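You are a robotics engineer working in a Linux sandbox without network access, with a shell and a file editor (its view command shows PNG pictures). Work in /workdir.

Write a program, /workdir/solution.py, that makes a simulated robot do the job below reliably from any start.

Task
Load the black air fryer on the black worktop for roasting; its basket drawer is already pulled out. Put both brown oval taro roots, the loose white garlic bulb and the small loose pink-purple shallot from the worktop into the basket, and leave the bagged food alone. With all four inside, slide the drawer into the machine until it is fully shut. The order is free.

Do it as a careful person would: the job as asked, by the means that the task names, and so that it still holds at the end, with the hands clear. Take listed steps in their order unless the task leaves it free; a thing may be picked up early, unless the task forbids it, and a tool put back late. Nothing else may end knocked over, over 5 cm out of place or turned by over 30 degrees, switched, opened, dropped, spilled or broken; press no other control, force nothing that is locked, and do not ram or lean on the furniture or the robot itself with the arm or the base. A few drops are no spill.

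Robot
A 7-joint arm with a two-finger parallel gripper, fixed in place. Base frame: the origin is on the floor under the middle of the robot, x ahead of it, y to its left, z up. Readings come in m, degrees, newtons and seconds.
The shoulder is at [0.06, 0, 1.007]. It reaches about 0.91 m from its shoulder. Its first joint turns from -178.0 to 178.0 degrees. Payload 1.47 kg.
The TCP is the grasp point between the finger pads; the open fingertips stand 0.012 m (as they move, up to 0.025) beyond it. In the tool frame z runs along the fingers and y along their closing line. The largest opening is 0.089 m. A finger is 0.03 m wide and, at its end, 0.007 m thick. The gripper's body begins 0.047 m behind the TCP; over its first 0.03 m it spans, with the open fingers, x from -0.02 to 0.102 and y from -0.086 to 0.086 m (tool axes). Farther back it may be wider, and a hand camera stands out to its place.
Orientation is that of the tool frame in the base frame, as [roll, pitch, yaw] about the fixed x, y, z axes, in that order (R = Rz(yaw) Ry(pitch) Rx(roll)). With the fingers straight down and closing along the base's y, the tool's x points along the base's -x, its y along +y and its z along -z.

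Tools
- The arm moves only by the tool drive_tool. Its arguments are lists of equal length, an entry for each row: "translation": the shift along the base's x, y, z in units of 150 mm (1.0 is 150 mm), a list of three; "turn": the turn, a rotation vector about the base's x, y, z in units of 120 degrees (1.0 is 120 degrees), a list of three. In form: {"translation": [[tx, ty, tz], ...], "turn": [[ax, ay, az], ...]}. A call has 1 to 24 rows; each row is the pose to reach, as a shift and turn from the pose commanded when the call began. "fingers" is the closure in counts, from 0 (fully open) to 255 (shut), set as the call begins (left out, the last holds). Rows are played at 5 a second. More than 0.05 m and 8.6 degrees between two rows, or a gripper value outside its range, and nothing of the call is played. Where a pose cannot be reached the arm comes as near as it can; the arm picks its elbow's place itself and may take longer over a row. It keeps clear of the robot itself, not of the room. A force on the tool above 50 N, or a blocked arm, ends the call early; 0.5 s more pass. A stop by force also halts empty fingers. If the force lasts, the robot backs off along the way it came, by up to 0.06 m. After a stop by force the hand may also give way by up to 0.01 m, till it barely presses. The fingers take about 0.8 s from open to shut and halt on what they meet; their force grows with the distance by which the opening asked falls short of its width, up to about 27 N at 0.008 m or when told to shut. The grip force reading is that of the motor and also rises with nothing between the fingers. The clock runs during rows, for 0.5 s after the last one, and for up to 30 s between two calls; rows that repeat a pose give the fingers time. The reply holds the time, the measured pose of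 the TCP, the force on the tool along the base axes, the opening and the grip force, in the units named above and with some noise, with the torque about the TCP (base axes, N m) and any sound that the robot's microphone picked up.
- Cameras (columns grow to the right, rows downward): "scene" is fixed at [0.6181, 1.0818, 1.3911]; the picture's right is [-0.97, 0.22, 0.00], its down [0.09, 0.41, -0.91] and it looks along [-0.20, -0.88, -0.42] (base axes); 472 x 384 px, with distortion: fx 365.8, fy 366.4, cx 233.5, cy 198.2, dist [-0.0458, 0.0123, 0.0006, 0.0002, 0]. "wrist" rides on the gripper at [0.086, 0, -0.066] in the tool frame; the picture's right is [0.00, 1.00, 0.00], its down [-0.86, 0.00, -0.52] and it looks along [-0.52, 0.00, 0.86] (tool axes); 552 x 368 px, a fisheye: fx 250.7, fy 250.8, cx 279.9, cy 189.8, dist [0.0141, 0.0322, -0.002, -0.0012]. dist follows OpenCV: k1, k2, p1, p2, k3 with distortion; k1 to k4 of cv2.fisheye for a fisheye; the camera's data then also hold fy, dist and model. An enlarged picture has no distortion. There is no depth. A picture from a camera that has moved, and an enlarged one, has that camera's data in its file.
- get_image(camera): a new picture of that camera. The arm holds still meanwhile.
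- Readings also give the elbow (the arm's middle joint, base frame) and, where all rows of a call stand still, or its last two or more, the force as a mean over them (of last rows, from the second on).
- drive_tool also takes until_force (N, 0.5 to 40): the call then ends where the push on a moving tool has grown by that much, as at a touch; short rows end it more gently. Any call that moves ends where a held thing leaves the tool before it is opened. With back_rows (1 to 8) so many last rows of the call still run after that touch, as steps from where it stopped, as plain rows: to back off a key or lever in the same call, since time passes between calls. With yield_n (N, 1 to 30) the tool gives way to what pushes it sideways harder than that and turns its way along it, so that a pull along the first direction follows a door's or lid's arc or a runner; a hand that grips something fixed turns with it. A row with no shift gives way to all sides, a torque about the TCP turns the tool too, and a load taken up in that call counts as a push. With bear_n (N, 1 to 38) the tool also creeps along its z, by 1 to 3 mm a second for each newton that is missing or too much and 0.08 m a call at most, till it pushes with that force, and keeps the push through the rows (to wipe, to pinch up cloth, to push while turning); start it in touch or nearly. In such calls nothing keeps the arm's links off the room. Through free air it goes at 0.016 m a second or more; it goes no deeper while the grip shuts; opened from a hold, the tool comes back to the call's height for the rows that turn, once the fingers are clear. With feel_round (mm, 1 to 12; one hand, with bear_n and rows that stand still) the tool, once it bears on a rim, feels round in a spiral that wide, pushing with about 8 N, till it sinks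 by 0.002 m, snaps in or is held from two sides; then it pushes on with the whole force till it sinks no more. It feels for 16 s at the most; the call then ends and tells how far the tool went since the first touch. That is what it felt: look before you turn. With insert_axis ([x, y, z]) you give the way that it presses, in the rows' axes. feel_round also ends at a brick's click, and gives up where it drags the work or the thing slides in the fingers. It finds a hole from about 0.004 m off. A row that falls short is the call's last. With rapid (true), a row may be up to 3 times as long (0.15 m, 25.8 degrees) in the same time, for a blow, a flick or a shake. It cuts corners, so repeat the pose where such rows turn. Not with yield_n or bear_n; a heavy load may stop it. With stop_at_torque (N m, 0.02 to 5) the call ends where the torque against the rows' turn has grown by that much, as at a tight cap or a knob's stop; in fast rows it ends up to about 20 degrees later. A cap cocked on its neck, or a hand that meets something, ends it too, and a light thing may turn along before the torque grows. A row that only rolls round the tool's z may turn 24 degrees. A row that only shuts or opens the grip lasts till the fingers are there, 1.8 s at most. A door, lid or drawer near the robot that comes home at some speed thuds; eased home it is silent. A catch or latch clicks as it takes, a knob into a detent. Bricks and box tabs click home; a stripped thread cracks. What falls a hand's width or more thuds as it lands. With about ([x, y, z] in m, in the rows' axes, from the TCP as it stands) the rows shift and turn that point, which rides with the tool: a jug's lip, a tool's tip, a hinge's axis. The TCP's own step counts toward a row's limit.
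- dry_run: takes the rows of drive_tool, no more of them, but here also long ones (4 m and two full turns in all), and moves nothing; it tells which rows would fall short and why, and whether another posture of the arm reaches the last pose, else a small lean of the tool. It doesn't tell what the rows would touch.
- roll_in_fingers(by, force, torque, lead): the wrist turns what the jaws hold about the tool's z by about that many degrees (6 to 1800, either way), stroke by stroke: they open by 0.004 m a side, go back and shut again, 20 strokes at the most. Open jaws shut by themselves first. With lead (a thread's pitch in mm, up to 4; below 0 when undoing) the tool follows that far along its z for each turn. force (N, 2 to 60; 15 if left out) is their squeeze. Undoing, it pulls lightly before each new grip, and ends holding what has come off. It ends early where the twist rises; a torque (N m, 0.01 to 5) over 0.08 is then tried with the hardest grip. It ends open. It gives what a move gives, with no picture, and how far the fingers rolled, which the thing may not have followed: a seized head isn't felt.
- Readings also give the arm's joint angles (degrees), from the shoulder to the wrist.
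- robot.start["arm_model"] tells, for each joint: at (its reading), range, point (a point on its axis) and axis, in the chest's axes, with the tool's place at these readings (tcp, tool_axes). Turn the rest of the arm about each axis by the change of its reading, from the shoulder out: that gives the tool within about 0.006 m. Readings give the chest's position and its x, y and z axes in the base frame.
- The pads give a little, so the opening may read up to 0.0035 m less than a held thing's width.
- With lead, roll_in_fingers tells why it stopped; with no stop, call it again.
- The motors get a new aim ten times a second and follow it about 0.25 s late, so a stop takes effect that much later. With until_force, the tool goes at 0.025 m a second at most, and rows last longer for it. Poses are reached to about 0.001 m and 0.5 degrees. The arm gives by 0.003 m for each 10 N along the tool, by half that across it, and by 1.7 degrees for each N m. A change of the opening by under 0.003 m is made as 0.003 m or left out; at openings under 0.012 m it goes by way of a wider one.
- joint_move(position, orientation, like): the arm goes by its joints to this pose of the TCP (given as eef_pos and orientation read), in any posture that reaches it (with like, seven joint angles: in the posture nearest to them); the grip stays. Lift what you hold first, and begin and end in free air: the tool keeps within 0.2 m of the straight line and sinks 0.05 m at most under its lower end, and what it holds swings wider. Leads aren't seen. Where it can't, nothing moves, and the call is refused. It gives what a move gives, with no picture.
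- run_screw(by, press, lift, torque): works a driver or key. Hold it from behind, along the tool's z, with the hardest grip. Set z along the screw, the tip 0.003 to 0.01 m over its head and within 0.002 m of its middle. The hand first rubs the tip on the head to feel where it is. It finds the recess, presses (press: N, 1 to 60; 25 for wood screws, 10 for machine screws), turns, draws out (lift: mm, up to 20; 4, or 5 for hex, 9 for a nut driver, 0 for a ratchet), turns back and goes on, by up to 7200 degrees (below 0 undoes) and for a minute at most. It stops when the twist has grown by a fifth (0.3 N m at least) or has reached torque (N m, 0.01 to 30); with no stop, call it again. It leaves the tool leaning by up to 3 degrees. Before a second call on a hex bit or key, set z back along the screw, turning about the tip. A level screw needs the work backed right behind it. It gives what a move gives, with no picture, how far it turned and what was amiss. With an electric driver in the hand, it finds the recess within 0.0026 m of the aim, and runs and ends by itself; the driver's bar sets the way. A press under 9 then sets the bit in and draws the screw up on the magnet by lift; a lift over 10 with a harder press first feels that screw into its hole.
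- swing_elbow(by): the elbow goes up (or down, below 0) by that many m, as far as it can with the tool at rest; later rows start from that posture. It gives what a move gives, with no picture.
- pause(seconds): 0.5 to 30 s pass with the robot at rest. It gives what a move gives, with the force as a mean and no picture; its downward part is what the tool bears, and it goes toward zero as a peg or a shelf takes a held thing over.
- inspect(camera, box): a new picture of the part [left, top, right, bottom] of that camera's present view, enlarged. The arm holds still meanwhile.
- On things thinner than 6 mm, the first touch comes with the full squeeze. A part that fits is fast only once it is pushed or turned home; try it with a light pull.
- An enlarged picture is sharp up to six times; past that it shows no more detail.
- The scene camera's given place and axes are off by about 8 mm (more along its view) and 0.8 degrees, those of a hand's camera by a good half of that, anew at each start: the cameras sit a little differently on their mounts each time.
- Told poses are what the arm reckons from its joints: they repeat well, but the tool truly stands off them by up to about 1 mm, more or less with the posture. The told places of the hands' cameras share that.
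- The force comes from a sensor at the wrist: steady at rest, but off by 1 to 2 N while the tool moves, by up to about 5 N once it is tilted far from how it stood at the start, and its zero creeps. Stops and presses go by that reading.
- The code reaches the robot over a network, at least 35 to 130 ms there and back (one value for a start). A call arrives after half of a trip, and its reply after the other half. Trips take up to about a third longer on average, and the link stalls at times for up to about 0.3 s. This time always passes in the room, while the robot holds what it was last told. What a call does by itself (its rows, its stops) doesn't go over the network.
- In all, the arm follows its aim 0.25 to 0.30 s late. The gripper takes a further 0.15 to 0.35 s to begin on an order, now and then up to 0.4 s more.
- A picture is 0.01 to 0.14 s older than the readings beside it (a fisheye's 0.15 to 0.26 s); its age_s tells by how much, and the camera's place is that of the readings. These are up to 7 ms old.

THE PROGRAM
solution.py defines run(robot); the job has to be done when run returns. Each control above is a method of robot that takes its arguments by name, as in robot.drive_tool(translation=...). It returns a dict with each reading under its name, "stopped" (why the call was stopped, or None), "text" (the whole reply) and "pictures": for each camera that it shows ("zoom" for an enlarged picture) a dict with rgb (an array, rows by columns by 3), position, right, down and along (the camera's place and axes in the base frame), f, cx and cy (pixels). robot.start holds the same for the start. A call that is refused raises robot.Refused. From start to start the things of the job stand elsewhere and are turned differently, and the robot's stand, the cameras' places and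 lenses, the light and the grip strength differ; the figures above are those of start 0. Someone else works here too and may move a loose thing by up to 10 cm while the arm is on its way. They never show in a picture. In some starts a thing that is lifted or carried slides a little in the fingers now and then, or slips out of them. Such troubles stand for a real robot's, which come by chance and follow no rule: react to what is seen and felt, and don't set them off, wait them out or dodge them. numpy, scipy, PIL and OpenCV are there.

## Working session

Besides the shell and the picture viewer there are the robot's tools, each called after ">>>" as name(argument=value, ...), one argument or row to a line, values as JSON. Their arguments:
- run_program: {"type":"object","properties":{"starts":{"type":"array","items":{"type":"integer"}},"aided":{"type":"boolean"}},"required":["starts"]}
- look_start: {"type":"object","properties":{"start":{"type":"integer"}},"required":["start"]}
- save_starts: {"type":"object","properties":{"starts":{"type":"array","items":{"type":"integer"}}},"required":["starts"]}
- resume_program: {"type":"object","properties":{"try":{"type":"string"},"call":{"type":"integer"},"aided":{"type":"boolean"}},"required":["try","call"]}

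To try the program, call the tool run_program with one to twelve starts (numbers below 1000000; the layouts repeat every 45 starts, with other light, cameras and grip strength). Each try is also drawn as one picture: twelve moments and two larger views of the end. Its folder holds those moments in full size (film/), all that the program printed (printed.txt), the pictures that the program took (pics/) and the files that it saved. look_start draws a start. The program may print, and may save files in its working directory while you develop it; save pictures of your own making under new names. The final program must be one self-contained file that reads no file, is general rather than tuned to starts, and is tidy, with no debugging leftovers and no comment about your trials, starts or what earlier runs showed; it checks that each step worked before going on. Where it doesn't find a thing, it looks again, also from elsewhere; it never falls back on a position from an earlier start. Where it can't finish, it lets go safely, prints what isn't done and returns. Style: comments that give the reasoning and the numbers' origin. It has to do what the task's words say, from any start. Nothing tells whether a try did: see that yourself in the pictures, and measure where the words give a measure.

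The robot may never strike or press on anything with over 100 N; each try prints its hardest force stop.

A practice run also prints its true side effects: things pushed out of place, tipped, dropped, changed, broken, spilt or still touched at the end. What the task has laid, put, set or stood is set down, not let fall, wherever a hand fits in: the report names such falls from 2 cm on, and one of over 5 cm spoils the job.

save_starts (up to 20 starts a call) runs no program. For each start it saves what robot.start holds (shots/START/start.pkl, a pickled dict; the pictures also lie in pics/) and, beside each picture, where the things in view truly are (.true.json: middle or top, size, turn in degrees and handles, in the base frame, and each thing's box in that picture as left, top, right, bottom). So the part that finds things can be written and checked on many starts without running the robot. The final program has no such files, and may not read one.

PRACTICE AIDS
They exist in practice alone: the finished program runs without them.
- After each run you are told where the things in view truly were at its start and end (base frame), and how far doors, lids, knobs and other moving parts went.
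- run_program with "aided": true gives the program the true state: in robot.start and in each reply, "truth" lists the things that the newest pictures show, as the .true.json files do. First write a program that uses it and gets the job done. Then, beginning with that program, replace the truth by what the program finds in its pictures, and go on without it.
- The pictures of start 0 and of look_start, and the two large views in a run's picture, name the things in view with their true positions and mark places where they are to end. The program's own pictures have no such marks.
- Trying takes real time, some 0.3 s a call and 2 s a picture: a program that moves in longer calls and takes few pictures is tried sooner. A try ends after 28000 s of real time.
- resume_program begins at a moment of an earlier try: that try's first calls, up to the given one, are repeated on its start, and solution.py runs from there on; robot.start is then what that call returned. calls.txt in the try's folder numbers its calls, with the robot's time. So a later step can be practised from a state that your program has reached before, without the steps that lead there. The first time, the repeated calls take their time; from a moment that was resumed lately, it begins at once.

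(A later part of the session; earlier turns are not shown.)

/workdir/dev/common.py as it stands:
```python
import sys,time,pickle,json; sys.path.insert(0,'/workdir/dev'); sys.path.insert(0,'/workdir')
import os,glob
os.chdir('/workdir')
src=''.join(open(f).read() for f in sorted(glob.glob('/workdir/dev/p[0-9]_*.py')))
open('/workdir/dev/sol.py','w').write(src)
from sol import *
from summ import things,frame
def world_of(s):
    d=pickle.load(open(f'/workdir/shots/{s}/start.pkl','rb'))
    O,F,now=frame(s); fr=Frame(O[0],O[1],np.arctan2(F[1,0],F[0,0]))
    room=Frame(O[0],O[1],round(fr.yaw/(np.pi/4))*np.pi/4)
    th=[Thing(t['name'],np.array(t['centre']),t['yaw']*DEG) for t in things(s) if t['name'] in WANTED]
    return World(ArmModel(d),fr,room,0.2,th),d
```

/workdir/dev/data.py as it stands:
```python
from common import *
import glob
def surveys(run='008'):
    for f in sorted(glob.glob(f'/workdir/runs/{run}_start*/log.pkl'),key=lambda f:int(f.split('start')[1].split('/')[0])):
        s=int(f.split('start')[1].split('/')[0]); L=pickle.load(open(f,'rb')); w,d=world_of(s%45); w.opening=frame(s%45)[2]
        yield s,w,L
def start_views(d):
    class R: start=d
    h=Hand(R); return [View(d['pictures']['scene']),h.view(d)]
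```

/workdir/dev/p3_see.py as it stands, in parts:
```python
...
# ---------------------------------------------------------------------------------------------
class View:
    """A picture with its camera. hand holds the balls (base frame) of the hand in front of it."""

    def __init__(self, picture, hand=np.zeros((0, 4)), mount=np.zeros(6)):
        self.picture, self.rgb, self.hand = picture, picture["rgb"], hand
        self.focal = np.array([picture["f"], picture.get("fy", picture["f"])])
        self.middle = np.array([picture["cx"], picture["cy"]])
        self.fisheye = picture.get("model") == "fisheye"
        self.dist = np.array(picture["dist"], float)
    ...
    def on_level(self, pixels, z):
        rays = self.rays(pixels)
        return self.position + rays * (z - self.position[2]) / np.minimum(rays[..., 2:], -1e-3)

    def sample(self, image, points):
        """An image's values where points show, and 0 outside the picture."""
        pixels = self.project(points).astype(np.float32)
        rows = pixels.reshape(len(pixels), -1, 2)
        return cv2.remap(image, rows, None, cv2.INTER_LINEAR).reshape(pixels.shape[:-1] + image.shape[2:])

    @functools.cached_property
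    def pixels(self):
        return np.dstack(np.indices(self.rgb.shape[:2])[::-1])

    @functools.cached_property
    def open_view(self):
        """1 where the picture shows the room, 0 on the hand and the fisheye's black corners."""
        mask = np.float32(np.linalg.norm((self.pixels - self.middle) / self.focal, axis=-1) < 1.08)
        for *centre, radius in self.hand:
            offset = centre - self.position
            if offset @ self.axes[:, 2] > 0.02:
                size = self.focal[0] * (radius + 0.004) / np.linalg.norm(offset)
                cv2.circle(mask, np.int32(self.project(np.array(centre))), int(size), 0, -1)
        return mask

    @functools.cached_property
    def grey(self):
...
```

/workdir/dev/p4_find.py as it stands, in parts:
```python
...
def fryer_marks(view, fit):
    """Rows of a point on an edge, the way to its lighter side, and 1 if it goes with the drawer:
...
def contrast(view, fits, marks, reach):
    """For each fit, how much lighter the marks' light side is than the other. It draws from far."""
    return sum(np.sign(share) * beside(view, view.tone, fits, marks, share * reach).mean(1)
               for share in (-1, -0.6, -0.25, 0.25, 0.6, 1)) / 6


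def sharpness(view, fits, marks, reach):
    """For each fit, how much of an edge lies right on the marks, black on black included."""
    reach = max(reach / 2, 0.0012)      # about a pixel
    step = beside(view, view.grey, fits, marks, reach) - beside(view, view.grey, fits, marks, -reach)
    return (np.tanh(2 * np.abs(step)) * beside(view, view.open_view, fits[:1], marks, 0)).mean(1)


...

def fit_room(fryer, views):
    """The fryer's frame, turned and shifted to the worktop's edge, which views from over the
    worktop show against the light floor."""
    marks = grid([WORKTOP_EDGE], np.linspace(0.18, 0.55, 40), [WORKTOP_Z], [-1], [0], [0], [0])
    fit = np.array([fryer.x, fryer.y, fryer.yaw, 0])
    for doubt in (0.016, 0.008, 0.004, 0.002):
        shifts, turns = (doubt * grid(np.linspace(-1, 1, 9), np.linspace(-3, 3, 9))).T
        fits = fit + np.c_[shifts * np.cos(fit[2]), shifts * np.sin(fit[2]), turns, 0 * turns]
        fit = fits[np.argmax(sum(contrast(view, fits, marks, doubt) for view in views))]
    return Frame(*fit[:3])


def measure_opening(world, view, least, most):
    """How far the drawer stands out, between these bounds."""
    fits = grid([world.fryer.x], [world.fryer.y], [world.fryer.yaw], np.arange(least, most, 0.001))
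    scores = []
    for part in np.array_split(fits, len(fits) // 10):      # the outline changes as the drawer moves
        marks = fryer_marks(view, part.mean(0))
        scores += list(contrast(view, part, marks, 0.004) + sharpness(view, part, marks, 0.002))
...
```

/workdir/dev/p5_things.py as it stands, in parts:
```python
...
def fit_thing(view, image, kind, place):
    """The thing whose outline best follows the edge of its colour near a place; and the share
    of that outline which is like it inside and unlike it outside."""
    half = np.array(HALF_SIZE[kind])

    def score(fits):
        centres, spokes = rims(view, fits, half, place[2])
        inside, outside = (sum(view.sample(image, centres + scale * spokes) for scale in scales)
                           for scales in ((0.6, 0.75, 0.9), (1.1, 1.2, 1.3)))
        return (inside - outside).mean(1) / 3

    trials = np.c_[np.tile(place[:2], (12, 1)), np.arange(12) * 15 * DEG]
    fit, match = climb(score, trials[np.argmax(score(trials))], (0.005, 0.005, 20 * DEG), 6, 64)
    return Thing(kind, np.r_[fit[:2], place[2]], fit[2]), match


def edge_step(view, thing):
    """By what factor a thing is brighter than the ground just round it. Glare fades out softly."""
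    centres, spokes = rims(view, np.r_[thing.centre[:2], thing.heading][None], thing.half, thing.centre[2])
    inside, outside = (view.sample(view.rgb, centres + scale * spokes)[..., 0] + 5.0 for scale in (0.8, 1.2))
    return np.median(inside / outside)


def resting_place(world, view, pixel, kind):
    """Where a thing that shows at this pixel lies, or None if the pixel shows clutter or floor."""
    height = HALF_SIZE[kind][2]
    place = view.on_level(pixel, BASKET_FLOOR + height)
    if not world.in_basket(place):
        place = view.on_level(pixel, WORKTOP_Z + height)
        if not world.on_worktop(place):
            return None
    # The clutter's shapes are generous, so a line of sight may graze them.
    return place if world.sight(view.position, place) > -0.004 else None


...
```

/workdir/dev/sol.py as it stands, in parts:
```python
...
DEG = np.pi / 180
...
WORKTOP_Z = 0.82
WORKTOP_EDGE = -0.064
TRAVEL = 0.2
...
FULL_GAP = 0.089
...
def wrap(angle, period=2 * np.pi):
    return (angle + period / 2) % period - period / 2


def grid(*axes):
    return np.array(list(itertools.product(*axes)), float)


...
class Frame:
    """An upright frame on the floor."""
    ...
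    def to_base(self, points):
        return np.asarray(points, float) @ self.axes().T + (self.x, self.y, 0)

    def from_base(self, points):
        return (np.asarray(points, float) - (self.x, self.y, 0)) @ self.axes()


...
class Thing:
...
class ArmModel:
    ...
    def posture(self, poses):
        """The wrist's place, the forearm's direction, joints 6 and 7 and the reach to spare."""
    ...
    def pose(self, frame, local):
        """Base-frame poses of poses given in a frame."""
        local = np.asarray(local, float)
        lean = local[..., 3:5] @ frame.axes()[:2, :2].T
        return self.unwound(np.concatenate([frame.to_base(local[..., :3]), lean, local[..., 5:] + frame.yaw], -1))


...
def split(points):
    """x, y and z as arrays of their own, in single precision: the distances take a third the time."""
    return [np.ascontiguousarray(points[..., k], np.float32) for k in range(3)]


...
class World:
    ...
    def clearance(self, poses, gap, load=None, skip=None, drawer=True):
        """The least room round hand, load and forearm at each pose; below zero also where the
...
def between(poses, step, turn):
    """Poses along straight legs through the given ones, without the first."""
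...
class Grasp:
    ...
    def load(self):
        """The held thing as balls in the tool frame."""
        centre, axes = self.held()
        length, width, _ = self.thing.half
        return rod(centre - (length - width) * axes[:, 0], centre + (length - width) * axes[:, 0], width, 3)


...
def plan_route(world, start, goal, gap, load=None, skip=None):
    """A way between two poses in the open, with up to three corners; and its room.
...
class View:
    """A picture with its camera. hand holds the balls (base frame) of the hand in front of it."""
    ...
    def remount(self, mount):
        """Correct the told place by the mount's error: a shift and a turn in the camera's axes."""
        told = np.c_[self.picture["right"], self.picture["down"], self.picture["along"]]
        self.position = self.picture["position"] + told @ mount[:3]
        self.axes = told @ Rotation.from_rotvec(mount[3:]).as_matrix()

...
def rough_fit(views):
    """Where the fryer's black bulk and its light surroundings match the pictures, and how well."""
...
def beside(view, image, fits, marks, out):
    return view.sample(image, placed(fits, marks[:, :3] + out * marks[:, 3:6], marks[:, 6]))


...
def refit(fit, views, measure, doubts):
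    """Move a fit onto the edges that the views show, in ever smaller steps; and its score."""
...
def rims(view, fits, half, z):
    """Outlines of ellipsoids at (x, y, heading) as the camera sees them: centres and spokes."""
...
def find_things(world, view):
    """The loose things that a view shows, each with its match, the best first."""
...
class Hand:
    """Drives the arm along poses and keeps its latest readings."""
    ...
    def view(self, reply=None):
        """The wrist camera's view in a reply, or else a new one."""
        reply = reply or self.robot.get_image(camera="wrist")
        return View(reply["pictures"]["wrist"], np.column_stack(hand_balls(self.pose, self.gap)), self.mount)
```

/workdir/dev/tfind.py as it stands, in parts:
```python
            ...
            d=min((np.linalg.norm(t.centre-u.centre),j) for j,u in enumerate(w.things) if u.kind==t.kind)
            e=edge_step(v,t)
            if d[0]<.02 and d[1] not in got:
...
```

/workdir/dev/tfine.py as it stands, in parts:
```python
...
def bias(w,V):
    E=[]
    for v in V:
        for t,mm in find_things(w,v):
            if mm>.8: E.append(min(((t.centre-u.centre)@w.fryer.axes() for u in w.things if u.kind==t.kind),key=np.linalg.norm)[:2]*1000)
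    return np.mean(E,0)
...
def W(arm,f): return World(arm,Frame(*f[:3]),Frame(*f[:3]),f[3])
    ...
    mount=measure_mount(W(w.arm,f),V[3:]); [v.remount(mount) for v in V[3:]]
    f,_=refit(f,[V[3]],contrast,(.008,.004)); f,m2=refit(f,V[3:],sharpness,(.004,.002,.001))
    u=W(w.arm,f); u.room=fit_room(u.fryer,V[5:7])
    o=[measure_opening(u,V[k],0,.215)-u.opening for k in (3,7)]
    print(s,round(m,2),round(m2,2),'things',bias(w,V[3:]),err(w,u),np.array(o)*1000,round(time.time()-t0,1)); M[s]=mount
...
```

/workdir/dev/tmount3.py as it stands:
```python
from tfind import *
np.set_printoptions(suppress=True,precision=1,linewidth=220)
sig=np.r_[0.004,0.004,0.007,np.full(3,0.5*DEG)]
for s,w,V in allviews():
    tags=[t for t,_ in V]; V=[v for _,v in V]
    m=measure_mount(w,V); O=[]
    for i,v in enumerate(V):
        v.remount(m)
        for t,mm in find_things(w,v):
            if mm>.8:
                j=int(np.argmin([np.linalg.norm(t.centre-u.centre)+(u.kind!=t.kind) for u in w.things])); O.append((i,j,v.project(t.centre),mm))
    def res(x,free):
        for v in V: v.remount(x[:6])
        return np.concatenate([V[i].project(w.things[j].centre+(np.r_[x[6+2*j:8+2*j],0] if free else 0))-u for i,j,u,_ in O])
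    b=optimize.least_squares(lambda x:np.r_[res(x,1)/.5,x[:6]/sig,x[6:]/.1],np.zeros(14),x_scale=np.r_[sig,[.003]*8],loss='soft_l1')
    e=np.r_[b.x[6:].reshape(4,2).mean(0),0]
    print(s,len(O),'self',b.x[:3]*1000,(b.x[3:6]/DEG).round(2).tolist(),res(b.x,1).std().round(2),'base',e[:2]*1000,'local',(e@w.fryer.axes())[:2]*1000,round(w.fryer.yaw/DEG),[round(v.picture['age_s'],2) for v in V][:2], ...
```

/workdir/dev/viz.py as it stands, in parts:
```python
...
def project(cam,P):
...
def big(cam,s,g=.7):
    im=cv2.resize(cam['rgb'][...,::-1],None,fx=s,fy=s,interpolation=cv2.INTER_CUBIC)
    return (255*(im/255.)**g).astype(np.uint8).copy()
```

View /workdir/v/a.png

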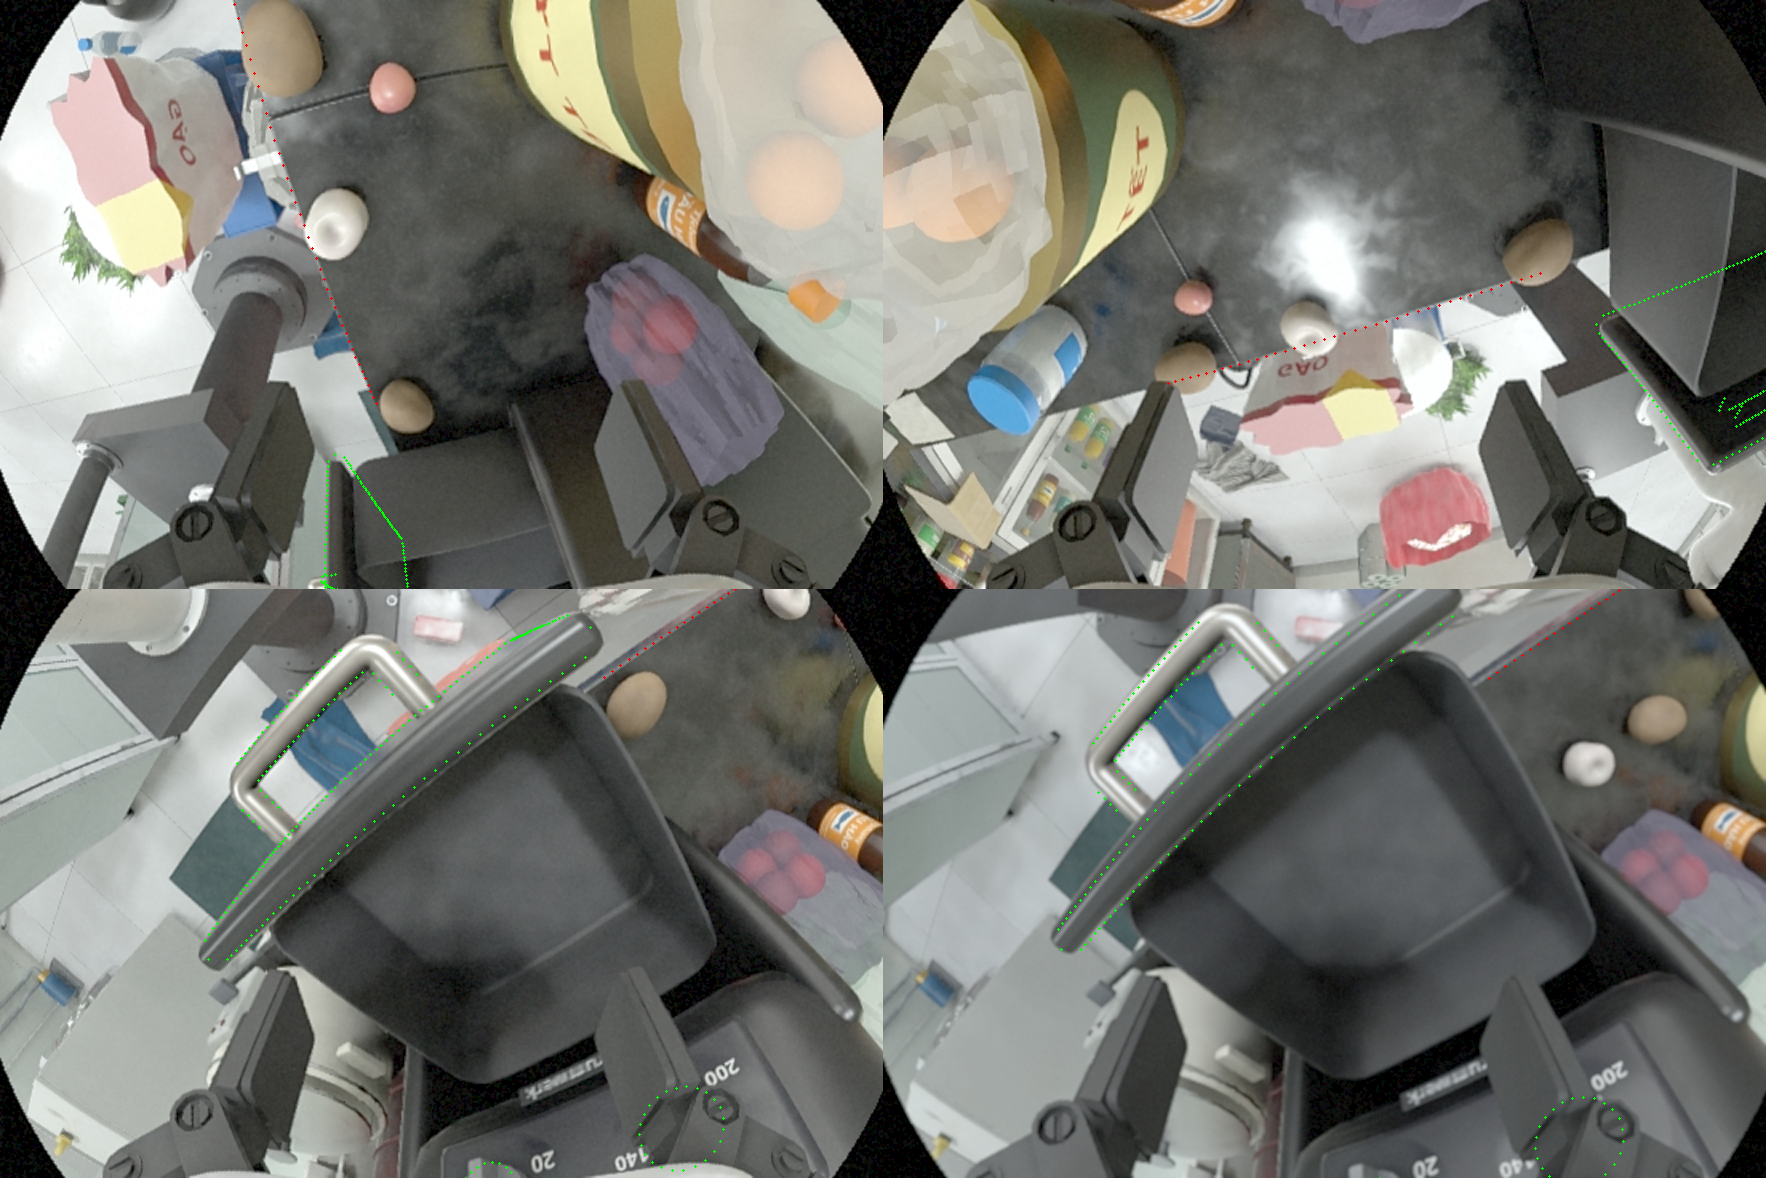

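```bash
cd /workdir && cat > dev/tfine2.py <<'EOF'
from tfine import *
import sol
M=pickle.load(open('dev/mounts009.pkl','rb'))
D=[]
for s,w,L in surveys('009'):
    V=[View(p,h) for _,p,h in L]
    r,_=rough_fit(V[:2]); f,m=refit(r,[V[2]],contrast,(.03,.015,.008,.004)); [v.remount(M[s]) for v in V[3:]]
    f,_=refit(f,[V[3]],contrast,(.008,.004)); D.append((s,w,V,f,bias(w,V[3:])))
def mk(g,handle_front_only):
    def sharp(view,fits,marks,reach):
        reach=max(reach/2,.0012)
        step=beside(view,view.grey,fits,marks,reach)-beside(view,view.grey,fits,marks,-reach)
        ok=beside(view,view.open_view,fits[:1],marks,0)
        if handle_front_only and not view.front: ok=ok*(marks[:,0]>.04)*(marks[:,6]>0)
        return (g(step)*ok).mean(1)
    return sharp
G={'abs':lambda s:np.tanh(2*np.abs(s)),'pos':lambda s:np.clip(s,0,.8),'pos2':lambda s:np.clip(s,0,.8)**2,'lin':lambda s:np.clip(s,-.8,.8)}
for name in G:
  for hf in (0,1):
    for ks in ((3,7),(3,4,5,6,7)):
        E=[]
        for s,w,V,f,b in D:
            for k,v in enumerate(V): v.front=k==3
            g,_=refit(f,[V[k] for k in ks],mk(G[name],hf),(.004,.002,.001)); u=W(w.arm,g)
            e=w.fryer.from_base([u.fryer.x,u.fryer.y,0]); d=w.fryer.from_base(u.fryer.to_base([.19-u.opening,.123,0]))-(.19-w.opening,.123,0)
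            E.append([e[0]*1000-b[0],wrap(g[2]-w.fryer.yaw)/DEG*10,*(d[:2]*1000-b)])
        E=np.array(E); print(name,hf,len(ks),'mean',E.mean(0),'sd',E.std(0),flush=True)
EOF
python dev/tfine2.py
```

```text
abs 0 2 mean [2.6 2.2 1.5 0.4] sd [2.8 7.4 3.5 1.5]
abs 0 5 mean [ 1.2  1.   2.1 -0.3] sd [6.5 8.9 2.6 1.6]
abs 1 2 mean [ 2.4  3.1  1.7 -0.2] sd [3.8 8.7 4.5 1.7]
abs 1 5 mean [ 2.8  1.2  3.1 -1.4] sd [7.  6.3 2.7 1.4]
pos 0 2 mean [-0.6  6.2 -1.1  1.4] sd [4.8 7.8 4.1 2.6]
pos 0 5 mean [ 4.6  1.7  1.4 -2.2] sd [7.2 5.5 3.1 3.5]
pos 1 2 mean [2.7 2.9 1.5 0.4] sd [5.5 6.5 3.4 3.9]
pos 1 5 mean [ 5.9  4.7  2.1 -1.4] sd [6.3 7.  3.2 3.1]
pos2 0 2 mean [-4.3  6.7 -2.   3.9] sd [3.9 6.9 3.8 2.2]
pos2 0 5 mean [ 1.2  0.1  0.7 -0.5] sd [6.3 5.5 2.9 4.2]
pos2 1 2 mean [ 1.2  6.9 -0.8  0.7] sd [5.5 7.4 3.4 3.5]
pos2 1 5 mean [ 5.5  6.5  1.9 -1.4] sd [6.3 9.6 3.9 3.6]
lin 0 2 mean [-0.7  5.7 -1.2  1.8] sd [6.6 8.5 4.3 4. ]
lin 0 5 mean [ 2.8  4.   0.5 -1.6] sd [ 8.  10.5  4.4  4. ]
lin 1 2 mean [3.3 1.9 1.8 0.2] sd [6.1 7.5 3.4 4.1]
lin 1 5 mean [ 3.9  3.7  2.4 -1.6] sd [6.6 7.4 3.8 3.5]
```

```bash
cd /workdir && python - <<'EOF'
s=open('dev/p4_find.py').read()
i=s.index('def fit_room')
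s=s[:i]+'''def fit_room(fryer, views):
    """The fryer's frame, turned and shifted to the worktop's edge, which views from over the
    worktop show against the light floor."""
    marks = grid([WORKTOP_EDGE], np.linspace(0.18, 0.55, 60), [WORKTOP_Z], [-1], [0], [0], [0])
    shifts, turns = grid(np.arange(-0.02, 0.02, 0.001), np.arange(-4, 4, 0.2) * DEG).T
    fits = np.c_[fryer.to_base(shifts[:, None] * (1, 0, 0))[:, :2], fryer.yaw + turns, 0 * turns]
    return Frame(*fits[np.argmax(sum(contrast(view, fits, marks, 0.003) for view in views)), :3])


def measure_opening(world, view):
    """How far the drawer stands out."""
    fits = grid([world.fryer.x], [world.fryer.y], [world.fryer.yaw], np.arange(-0.02, TRAVEL + 0.02, 0.001))
    parts = np.array_split(fits, 24)        # the outline changes as the drawer moves
    scores = [contrast(view, part, fryer_marks(view, part.mean(0)), 0.004) for part in parts]
    return fits[np.argmax(np.concatenate(scores)), 3]


'''
open('dev/p4_find.py','w').write(s)
EOF
sed -i 's/refit(f,V\[3:\],sharpness/refit(f,[V[3],V[7]],sharpness/; s/V\[k\],0,.215)/V[k])/' dev/tfine.py; python dev/tfine.py
```

```text
3 0.26 0.82 things [-3.  -1.3] house [-2.2 -0.7] yaw -0.0 wall [-0.6 -0.7] room [ 0.5 -2.3] -0.6 [1.6 3.6] 1.9
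9 0.32 0.79 things [-0.4  1.3] house [ 5.8 -0. ] yaw -0.1 wall [ 4.4 -0. ] room [ 4.5 -0.7] -0.3 [1.4 5.4] 2.0
22 0.33 0.85 things [-0.9  1.7] house [0.7 1.4] yaw 0.1 wall [-1.5  1.4] room [1.6 1. ] -0.1 [ -1. -19.] 1.8
23 0.3 0.77 things [-4.6  0.7] house [1.2 2.5] yaw 0.9 wall [-1.   2.3] room [1.6 2.8] 0.1 [ -0.3 -15.3] 1.8
25 0.32 0.81 things [-0.1 -1.7] house [-5.4 -0.9] yaw 0.6 wall [-4.3 -0.9] room [ 3.4 -2.5] -0.6 [-1.1 32.9] 2.0
29 0.3 0.81 things [-3.8  1.8] house [-0.5  3.1] yaw 0.4 wall [-0.6  3. ] room [0.7 3. ] -0.0 [ -0.3 -14.3] 1.8
36 0.26 0.72 things [-1.6  3.1] house [-4.7  4.4] yaw 1.7 wall [-8.3  5.9] room [6. 3.] -0.6 [-0.8  0.2] 2.0
43 0.32 0.86 things [-1.3 -0.4] house [ 2.4 -0.1] yaw -0.4 wall [ 2.1 -0.1] room [ 3.9 -0.7] -0.2 [0.6 0.6] 1.8
```

```bash
cd /workdir && cat > dev/tzoom.py <<'EOF'
from data import *
from viz import big
M=pickle.load(open('dev/mounts009.pkl','rb')); rows=[]
D={s:(w,L) for s,w,L in surveys('009')}
for a in sys.argv[1:]:
    s,k=map(int,a.split(':')); w,L=D[s]; tag,p,h=L[k]
    v=View(p,h,M[s]); S=5; im=big(v.picture,S,.6); ims=[]
    for ts,col in ((w.things,(0,255,0)),([t for t,m in find_things(w,v) if m>.5],(0,0,255))):
        for t in ts:
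            c,sp=rims(v,np.r_[t.centre[:2],t.heading][None],t.half,t.centre[2])
            for u in v.project(c+sp)[0]: cv2.circle(im,tuple(np.int32(np.round((u+.5)*S-.5))),1,col,-1)
    im=cv2.copyMakeBorder(im,300,300,300,300,0)
    for t in w.things:
        c=np.int32(v.project(t.centre)*S)+300; c=np.clip(c,200,(552*S+400,368*S+400)); ims.append(im[c[1]-180:c[1]+180,c[0]-200:c[0]+200])
    rows.append(np.hstack(ims))
cv2.imwrite('v/a.png',np.vstack(rows))
EOF
python dev/tzoom.py 23:4 23:5 23:6
```

```text
(no output)
```

View /workdir/v/a.png

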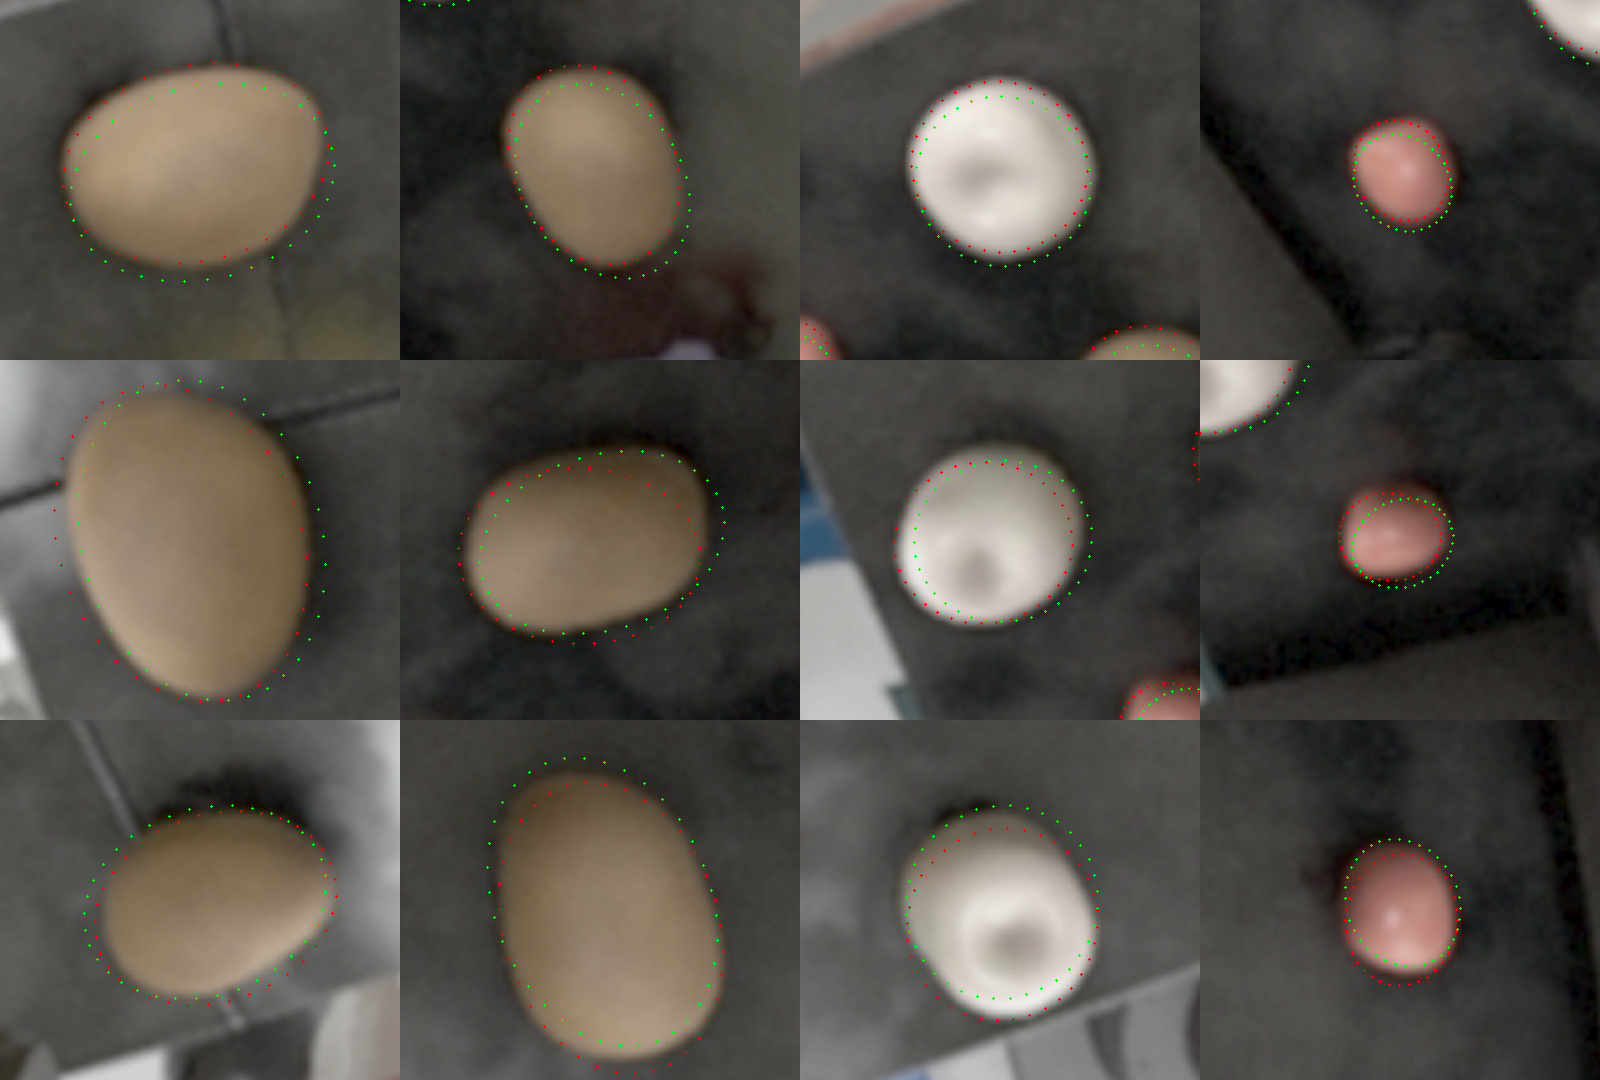

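```bash
cd /workdir && python - <<'EOF'
s=open('dev/p5_things.py').read()
i=s.index('def edge_step'); j=s.index('def resting_place')
s=s[:i]+s[j:]
s=s.replace('''    return Thing(kind, np.r_[fit[:2], place[2]], fit[2]), match
''','''    # Shade takes the colour from one side, so centre the outline on the steepest step all round.
    centres, spokes = rims(view, fit[None], half, place[2])
    scales = np.linspace(0.8, 1.35, 34)
    profiles = view.sample(view.log_colour, centres + scales[:, None, None] * spokes)
    edge = scales[np.linalg.norm(np.gradient(profiles, axis=0), axis=-1).argmax(0)]
    shift = 2 * ndimage.median_filter(edge, 5, mode="wrap") @ spokes[0] / len(edge)
    return Thing(kind, view.on_level(view.project(centres[0, 0] + shift), place[2]), fit[2]), match
''')
open('dev/p5_things.py','w').write(s)
s=open('dev/p3_see.py').read()
s=s.replace('''    @functools.cached_property
    def grey(self):
        """The logarithm of the brightness, in which an edge's step doesn't depend on the light."""
        return np.log(cv2.GaussianBlur(self.rgb.max(2).astype(np.float32), (0, 0), 0.8) + 12)
''','''    @functools.cached_property
    def log_colour(self):
        """In logarithms an edge's step doesn't depend on the light. The offset quiets the grain."""
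        return np.log(cv2.GaussianBlur(self.rgb.astype(np.float32), (0, 0), 0.8) + LOGOFF)

    @functools.cached_property
    def grey(self):
        return self.log_colour.max(2)
''').replace("class View:","LOGOFF=12\nclass View:")
open('dev/p3_see.py','w').write(s)
EOF
sed -i 's/e=edge_step(v,t)/e=2/' dev/tfind.py
python dev/tmount3.py | cut -c1-125
```

```text
3 18 self [ -1.4   4.2 -15. ] [0.11, -0.23, -0.26] 0.37 base [-2.1 -1.5] local [-2.1 -1.5] 0 [0.22, 0.21] [250.7 250.8] [279.
9 20 self [ -0.2  -3.2 -12.4] [0.37, -0.5, 0.13] 0.45 base [0.3 0.2] local [0.3 0.2] 0 [0.22, 0.22] [250.7 250.8] [279.9 189.
22 17 self [-2.7 -2.  -5.5] [-0.76, 0.15, -0.02] 0.42 base [-1.3  1.2] local [-1.3  1.2] 0 [0.21, 0.2] [250.7 250.8] [279.9 1
23 21 self [-1.4  2.4  7.2] [0.91, 0.39, 0.27] 0.45 base [0.7 3.4] local [-3.4  0.7] -90 [0.23, 0.25] [250.7 250.8] [279.9 18
25 18 self [-0.7 -5.7 -3.2] [-0.37, -0.25, 0.09] 0.49 base [ 0.4 -1.9] local [ 0.4 -1.9] 0 [0.18, 0.17] [250.7 250.8] [279.9 
29 20 self [-1.8  1.4  4.8] [0.24, 0.46, -0.34] 0.49 base [-0.9  3.3] local [-3.   1.8] -45 [0.18, 0.18] [250.7 250.8] [279.9
36 19 self [-2.2 -1.8 -0.7] [-0.81, -0.29, -0.18] 0.39 base [-0.8  2.1] local [-0.8  2. ] -2 [0.19, 0.2] [250.7 250.8] [279.9
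43 21 self [0.6 1.4 2.1] [0.4, 0.18, 0.46] 0.41 base [-0.5  0.3] local [-0.5  0.3] 0 [0.23, 0.24] [250.7 250.8] [279.9 189.8]
0 17 self [ 0.8 -1.  -0.1] [-0.26, -0.28, 0.34] 0.39 base [-0.2  2.2] local [-0.2  2.2] 0 [0.21, 0.2] [250.7 250.8] [279.9 18
1 16 self [ 3.7 -2.4 -2. ] [0.04, -0.09, 0.06] 0.28 base [ 0.2 -2.1] local [-1.3 -1.6] 45 [0.22, 0.24] [250.7 250.8] [279.9 1
2 19 self [-1.8 -0.8 -3. ] [-0.45, -0.48, -0.01] 0.37 base [-2.1 -1.5] local [-2.6  0.4] 45 [0.2, 0.18] [250.7 250.8] [279.9 
8 14 self [ 2.3 -3.2 10.9] [-0.24, -0.22, 0.01] 0.35 base [1.2 1.2] local [1.2 1.2] 0 [0.16, 0.17] [250.7 250.8] [279.9 189.8
15 17 self [-1.  -2.5 -7.2] [-0.23, -0.04, 0.15] 0.34 base [1.1 0.7] local [1.1 0.7] 0 [0.2, 0.2] [250.7 250.8] [279.9 189.8]
16 18 self [-2.4  2.1 -8. ] [-0.15, -0.71, 0.06] 0.48 base [-1.2  0.5] local [-1.2 -0.4] -45 [0.22, 0.2] [250.7 250.8] [279.9
22 12 self [-0.2  3.7 -2.3] [-0.06, 0.0, -0.16] 0.21 base [1.4 2. ] local [1.4 2. ] 0 [0.2, 0.22] [250.7 250.8] [279.9 189.8]
23 20 self [-0.3  0.6  5.2] [0.33, 0.16, 0.02] 0.52 base [-0.5  2.6] local [-2.6 -0.5] -90 [0.24, 0.23] [250.7 250.8] [279.9 
26 18 self [2.2 5.2 0.1] [-0.33, -0.12, -0.22] 0.52 base [ 1.6 -0.4] local [ 0.8 -1.4] 45 [0.19, 0.2] [250.7 250.8] [279.9 18
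32 18 self [ 0.8 -1.1  1.9] [-0.29, -0.41, -0.04] 0.29 base [-0.2 -2.8] local [-0.2 -2.8] -1 [0.21, 0.2] [250.7 250.8] [279.9
36 23 self [-2.9 -1.   1.7] [-0.54, -0.23, -0.05] 0.76 base [-0.8  2.7] local [-0.8  2.7] -2 [0.19, 0.2] [250.7 250.8] [279.9
41 15 self [  1.6  -1.3 -11.5] [0.33, -0.22, 0.13] 0.27 base [-1.4  0.1] local [-1.  -0.9] -45 [0.2, 0.2] [250.7 250.8] [279.
```

```bash
cd /workdir && sed -i 's/scores = \[contrast(view, part, fryer_marks(view, part.mean(0)), 0.004)/scores = [sharpness(view, part, fryer_marks(view, part.mean(0)), 0.004)/' dev/p4_find.py && python dev/tfine.py; cat > dev/topen.py <<'EOF'
from tfine import *
M=pickle.load(open('dev/mounts009.pkl','rb'))
for s,w,L in surveys('009'):
    o=''
    for k in (3,7):
        v=View(L[k][1],L[k][2],M[s])
        fits = grid([w.fryer.x], [w.fryer.y], [w.fryer.yaw], np.arange(-0.02, TRAVEL + 0.02, 0.001))
        sc=np.concatenate([sharpness(v, part, fryer_marks(v, part.mean(0)), 0.004) for part in np.array_split(fits, 24)])
        far=np.abs(fits[:,3]-w.opening)>.008
        o+=f' | {(fits[sc.argmax(),3]-w.opening)*1000:.0f} {sc.max():.2f} next {sc[far].max():.2f}'
    print(s,o)
EOF
python dev/topen.py
```

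```text
3 0.26 0.8 things [-2.3 -1.6] house [-2.7 -1.4] yaw -0.1 wall [ 0.  -1.4] room [-0.4 -2.8] -0.5 [1.4 4.4] 2.0
9 0.32 0.87 things [0.5 0.3] house [-3.6  1.9] yaw 0.4 wall [-2.7  1.8] room [2.9 1.3] -0.2 [-0.3  0.7] 1.9
22 0.33 0.79 things [-1.3  1.1] house [ 6.9 -0.5] yaw -0.6 wall [-0.3 -0.4] room [ 0.1 -1.3] -0.4 [-1.4 -0.4] 1.7
23 0.3 0.79 things [-3.3  0.8] house [-0.1  3.1] yaw 1.0 wall [-0.8  2.9] room [1.1 3. ] -0.0 [-0.7  3.3] 1.8
25 0.32 0.85 things [ 0.3 -1.5] house [-2.7 -2.7] yaw -0.3 wall [-3.8 -2.7] room [ 2.5 -4.1] -0.5 [-0.2 -0.2] 1.9
29 0.3 0.86 things [-3.1  1.7] house [4.2 1.6] yaw -0.3 wall [-1.1  1.6] room [-0.4  1.4] -0.1 [-0.9  0.1] 1.9
36 0.26 0.8 things [-0.8  2.2] house [-4.9  3.1] yaw 1.0 wall [-2.4  4.1] room [4.8 2.9] -0.1 [4.8 0.8] 2.2
43 0.32 0.87 things [-0.5  0. ] house [ 0.5 -0.1] yaw -0.5 wall [ 1.8 -0.1] room [ 3.4 -0.5] -0.1 [-0.1 -1.1] 2.0
3  | 2 0.56 next 0.48 | 1 0.46 next 0.43
9  | 2 0.55 next 0.51 | 2 0.46 next 0.34
22  | 1 0.56 next 0.47 | 3 0.42 next 0.40
23  | -3 0.53 next 0.37 | 0 0.43 next 0.31
25  | 6 0.52 next 0.42 | 4 0.44 next 0.38
29  | 1 0.49 next 0.41 | 1 0.45 next 0.34
36  | 5 0.57 next 0.51 | 1 0.43 next 0.33
43  | -2 0.59 next 0.48 | -1 0.48 next 0.37
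```

```bash
cd /workdir && cat > dev/troute.py <<'EOF'
from data import *
np.set_printoptions(suppress=True,precision=2,linewidth=220)
for s in range(45):
    w,d=world_of(s)
    class R: start=d
    h=Hand(R); goal=w.arm.pose(w.fryer,[-.21,0.10,1.12,-33*DEG,0,160*DEG])
    route,room=plan_route(w,h.pose,goal,FULL_GAP)
    if room<.03:
        P=between([h.pose,*route],.012,6*DEG); c=w.clearance(P,FULL_GAP); _,_,j6,j7,sp=w.arm.posture(P); k=c.argmin()
        print(s,round(room,3),k,len(P),w.fryer.from_base(P[k,:3]),'j6',round(j6[k]/DEG),'j7',round(j7[k]/DEG),round(j7[0]/DEG),round(j7[-1]/DEG),d['joint angles'][6],'spare',sp[k].round(3),h.pose[5]/DEG,goal[5]/DEG)
EOF
python dev/troute.py
```

```text
12 -0.142 0 22 [-0.18 -0.06  1.31] j6 122 j7 -173 -173 -93 -134.0 spare 0.077 180.0 160.0
14 0.026 0 13 [-0.11  0.12  1.21] j6 101 j7 -146 -146 -93 -148.6 spare 0.103 180.2 160.0
25 -0.234 12 42 [-0.21 -0.1   1.21] j6 107 j7 178 170 -93 -146.5 spare 0.181 179.9 160.0
30 -0.014 0 18 [-0.18 -0.03  1.26] j6 114 j7 -166 -166 -92 -135.6 spare 0.119 180.0 160.0
40 0.025 0 14 [-0.11  0.14  1.23] j6 103 j7 -143 -143 -92 -145.4 spare 0.086 180.0 160.0
```

```bash
cd /workdir && for r in 005_start3 006_start36 007_start40; do echo == $r; grep -n -i -E "heard|stopp|click" runs/$r/printed.txt | cut -c1-420 | head -8; done; cat dev/explib.py | head -50; ls runs/007_start40; tail -12 runs/007_start40/calls.txt | cut -c1-200
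```

```text
== 005_start3
15:dict_keys(['stopped', 'text', 't', 'eef_pos', 'orientation', 'force', 'wrist_torque', 'finger_gap', 'finger_force', 'joint angles', 'elbow', 'out of reach, approached as far as the arm can', "joints allow a turn about the tool's z of", 'chest position', 'chest axes', 'truth', 'pictures'])
17:2.54 times; it has an f, cx and cy of its own dict_keys(['stopped', 'text', '2.54 times; it has an f, cx and cy of its own', 'truth', 'pictures']) {'position': array([0.4686, 1.2988, 1.5509]), 'right': array([-0.9999,  0.0122,  0.    ]), 'down': array([ 0.0051,  0.4164, -0.9092]), 'along': array([-0.0111, -0.9091, -0.4165]), 'f': 1265.9, 'cx': 2.1, 'cy': 263.5, 'age_s': 0.076, 'rgb': (383, 472, 3)}
35:go [0.52 0.09 1.25] -> [0.4588, 0.0949, 1.2544] [-179.8, -11.3, 179.9] [40.8, 16.4, -43.8, 48.0, 13.9, 130.6, -174.7] [0.1, -0.2, -0.5] 0.0884 stopped in row 2: the arm was blocked (hand on something outside); the commanded pose is now the measured one []
== 006_start36
36:   F: [-3.220e-02 -2.000e-04  9.602e-01] ['wrist_torque: [0.03, 0.0, -0.01]', 'heard: click']
51:{'stopped': None, 'text': 'would fall short: row 2 (row 2: the arm is stretched; short by 0.266 m and 0.0 degrees; no clear posture reaches the last pose from here)', 'would fall short': 'row 2 (row 2: the arm is stretched; short by 0.266 m and 0.0 degrees; no clear posture reaches the last pose from here)', 'truth': [{'name': 'taro root', 'centre': [0.45, 0.323, 0.841], 'size': [0.064, 0.046, 0.042], 'yaw': -72.0
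== 007_start40
import numpy as np, pickle
from scipy.spatial.transform import Rotation as Rot
def Rz(d): return Rot.from_euler('z',d,degrees=True).as_matrix()
def Ry(d): return Rot.from_euler('y',d,degrees=True).as_matrix()
def Rx(d): return Rot.from_euler('x',d,degrees=True).as_matrix()
DOWN=np.diag([-1.,1,-1])
class Arm:
    def __init__(s,robot):
        s.r=robot; s.last=robot.start; s.log=[]
    def pose(s):
        return np.array(s.last['eef_pos']),Rot.from_euler('xyz',s.last['orientation'],degrees=True).as_matrix()
    def go(s,p,R=None,step=0.04,**kw):
        while True:
            p0,R0=s.pose()
            if R is None: R=R0
            d=np.array(p)-p0; rv=Rot.from_matrix(R@R0.T).as_rotvec(degrees=True)
            n=max(1,int(np.ceil(max(np.linalg.norm(d)/step,np.linalg.norm(rv)/8))))
            m=min(n,23)
            f=list((np.arange(m)+1)/n); f.append(f[-1])
            s.last=s.r.drive_tool(translation=[(d*k/0.15).tolist() for k in f],turn=[(rv*k/120).tolist() for k in f],**kw)
            print('go',np.round(p,3),'->',s.last['eef_pos'],s.last['orientation'],s.last['joint angles'],s.last['force'],s.last['finger_gap'],s.last['stopped'],list(s.last.get('pictures',{})))
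            if m==n or s.last['stopped']: return s.last
    def shot(s,cam,box=None,tag=''):
        r=s.r.get_image(camera=cam) if box is None else s.r.inspect(camera=cam,box=[int(b) for b in box])
        s.log.append((tag,{k:v for k,v in r.items()},{k:v for k,v in s.last.items() if k!='pictures'}))
        return r
    def save(s,name='log.pkl'):
        pickle.dump(s.log,open(name,'wb'))
def pin(cam,P):
    d=np.array(P)-cam['position']; z=d@cam['along']
    return np.array([cam['cx']+cam['f']*(d@cam['right'])/z,cam['cy']+cam['f']*(d@cam['down'])/z])
calls.txt
film
film.png
log.pkl
pics
printed.txt
solution.py
19 19.2 s drive_tool
20 20.2 s drive_tool
21 20.3 s get_image
22 22.8 s drive_tool
23 24.0 s drive_tool
24 24.0 s get_image
25 24.8 s drive_tool
26 25.6 s drive_tool
27 25.7 s get_image
28 30.3 s drive_tool
29 31.3 s drive_tool
30 31.3 s get_image
```

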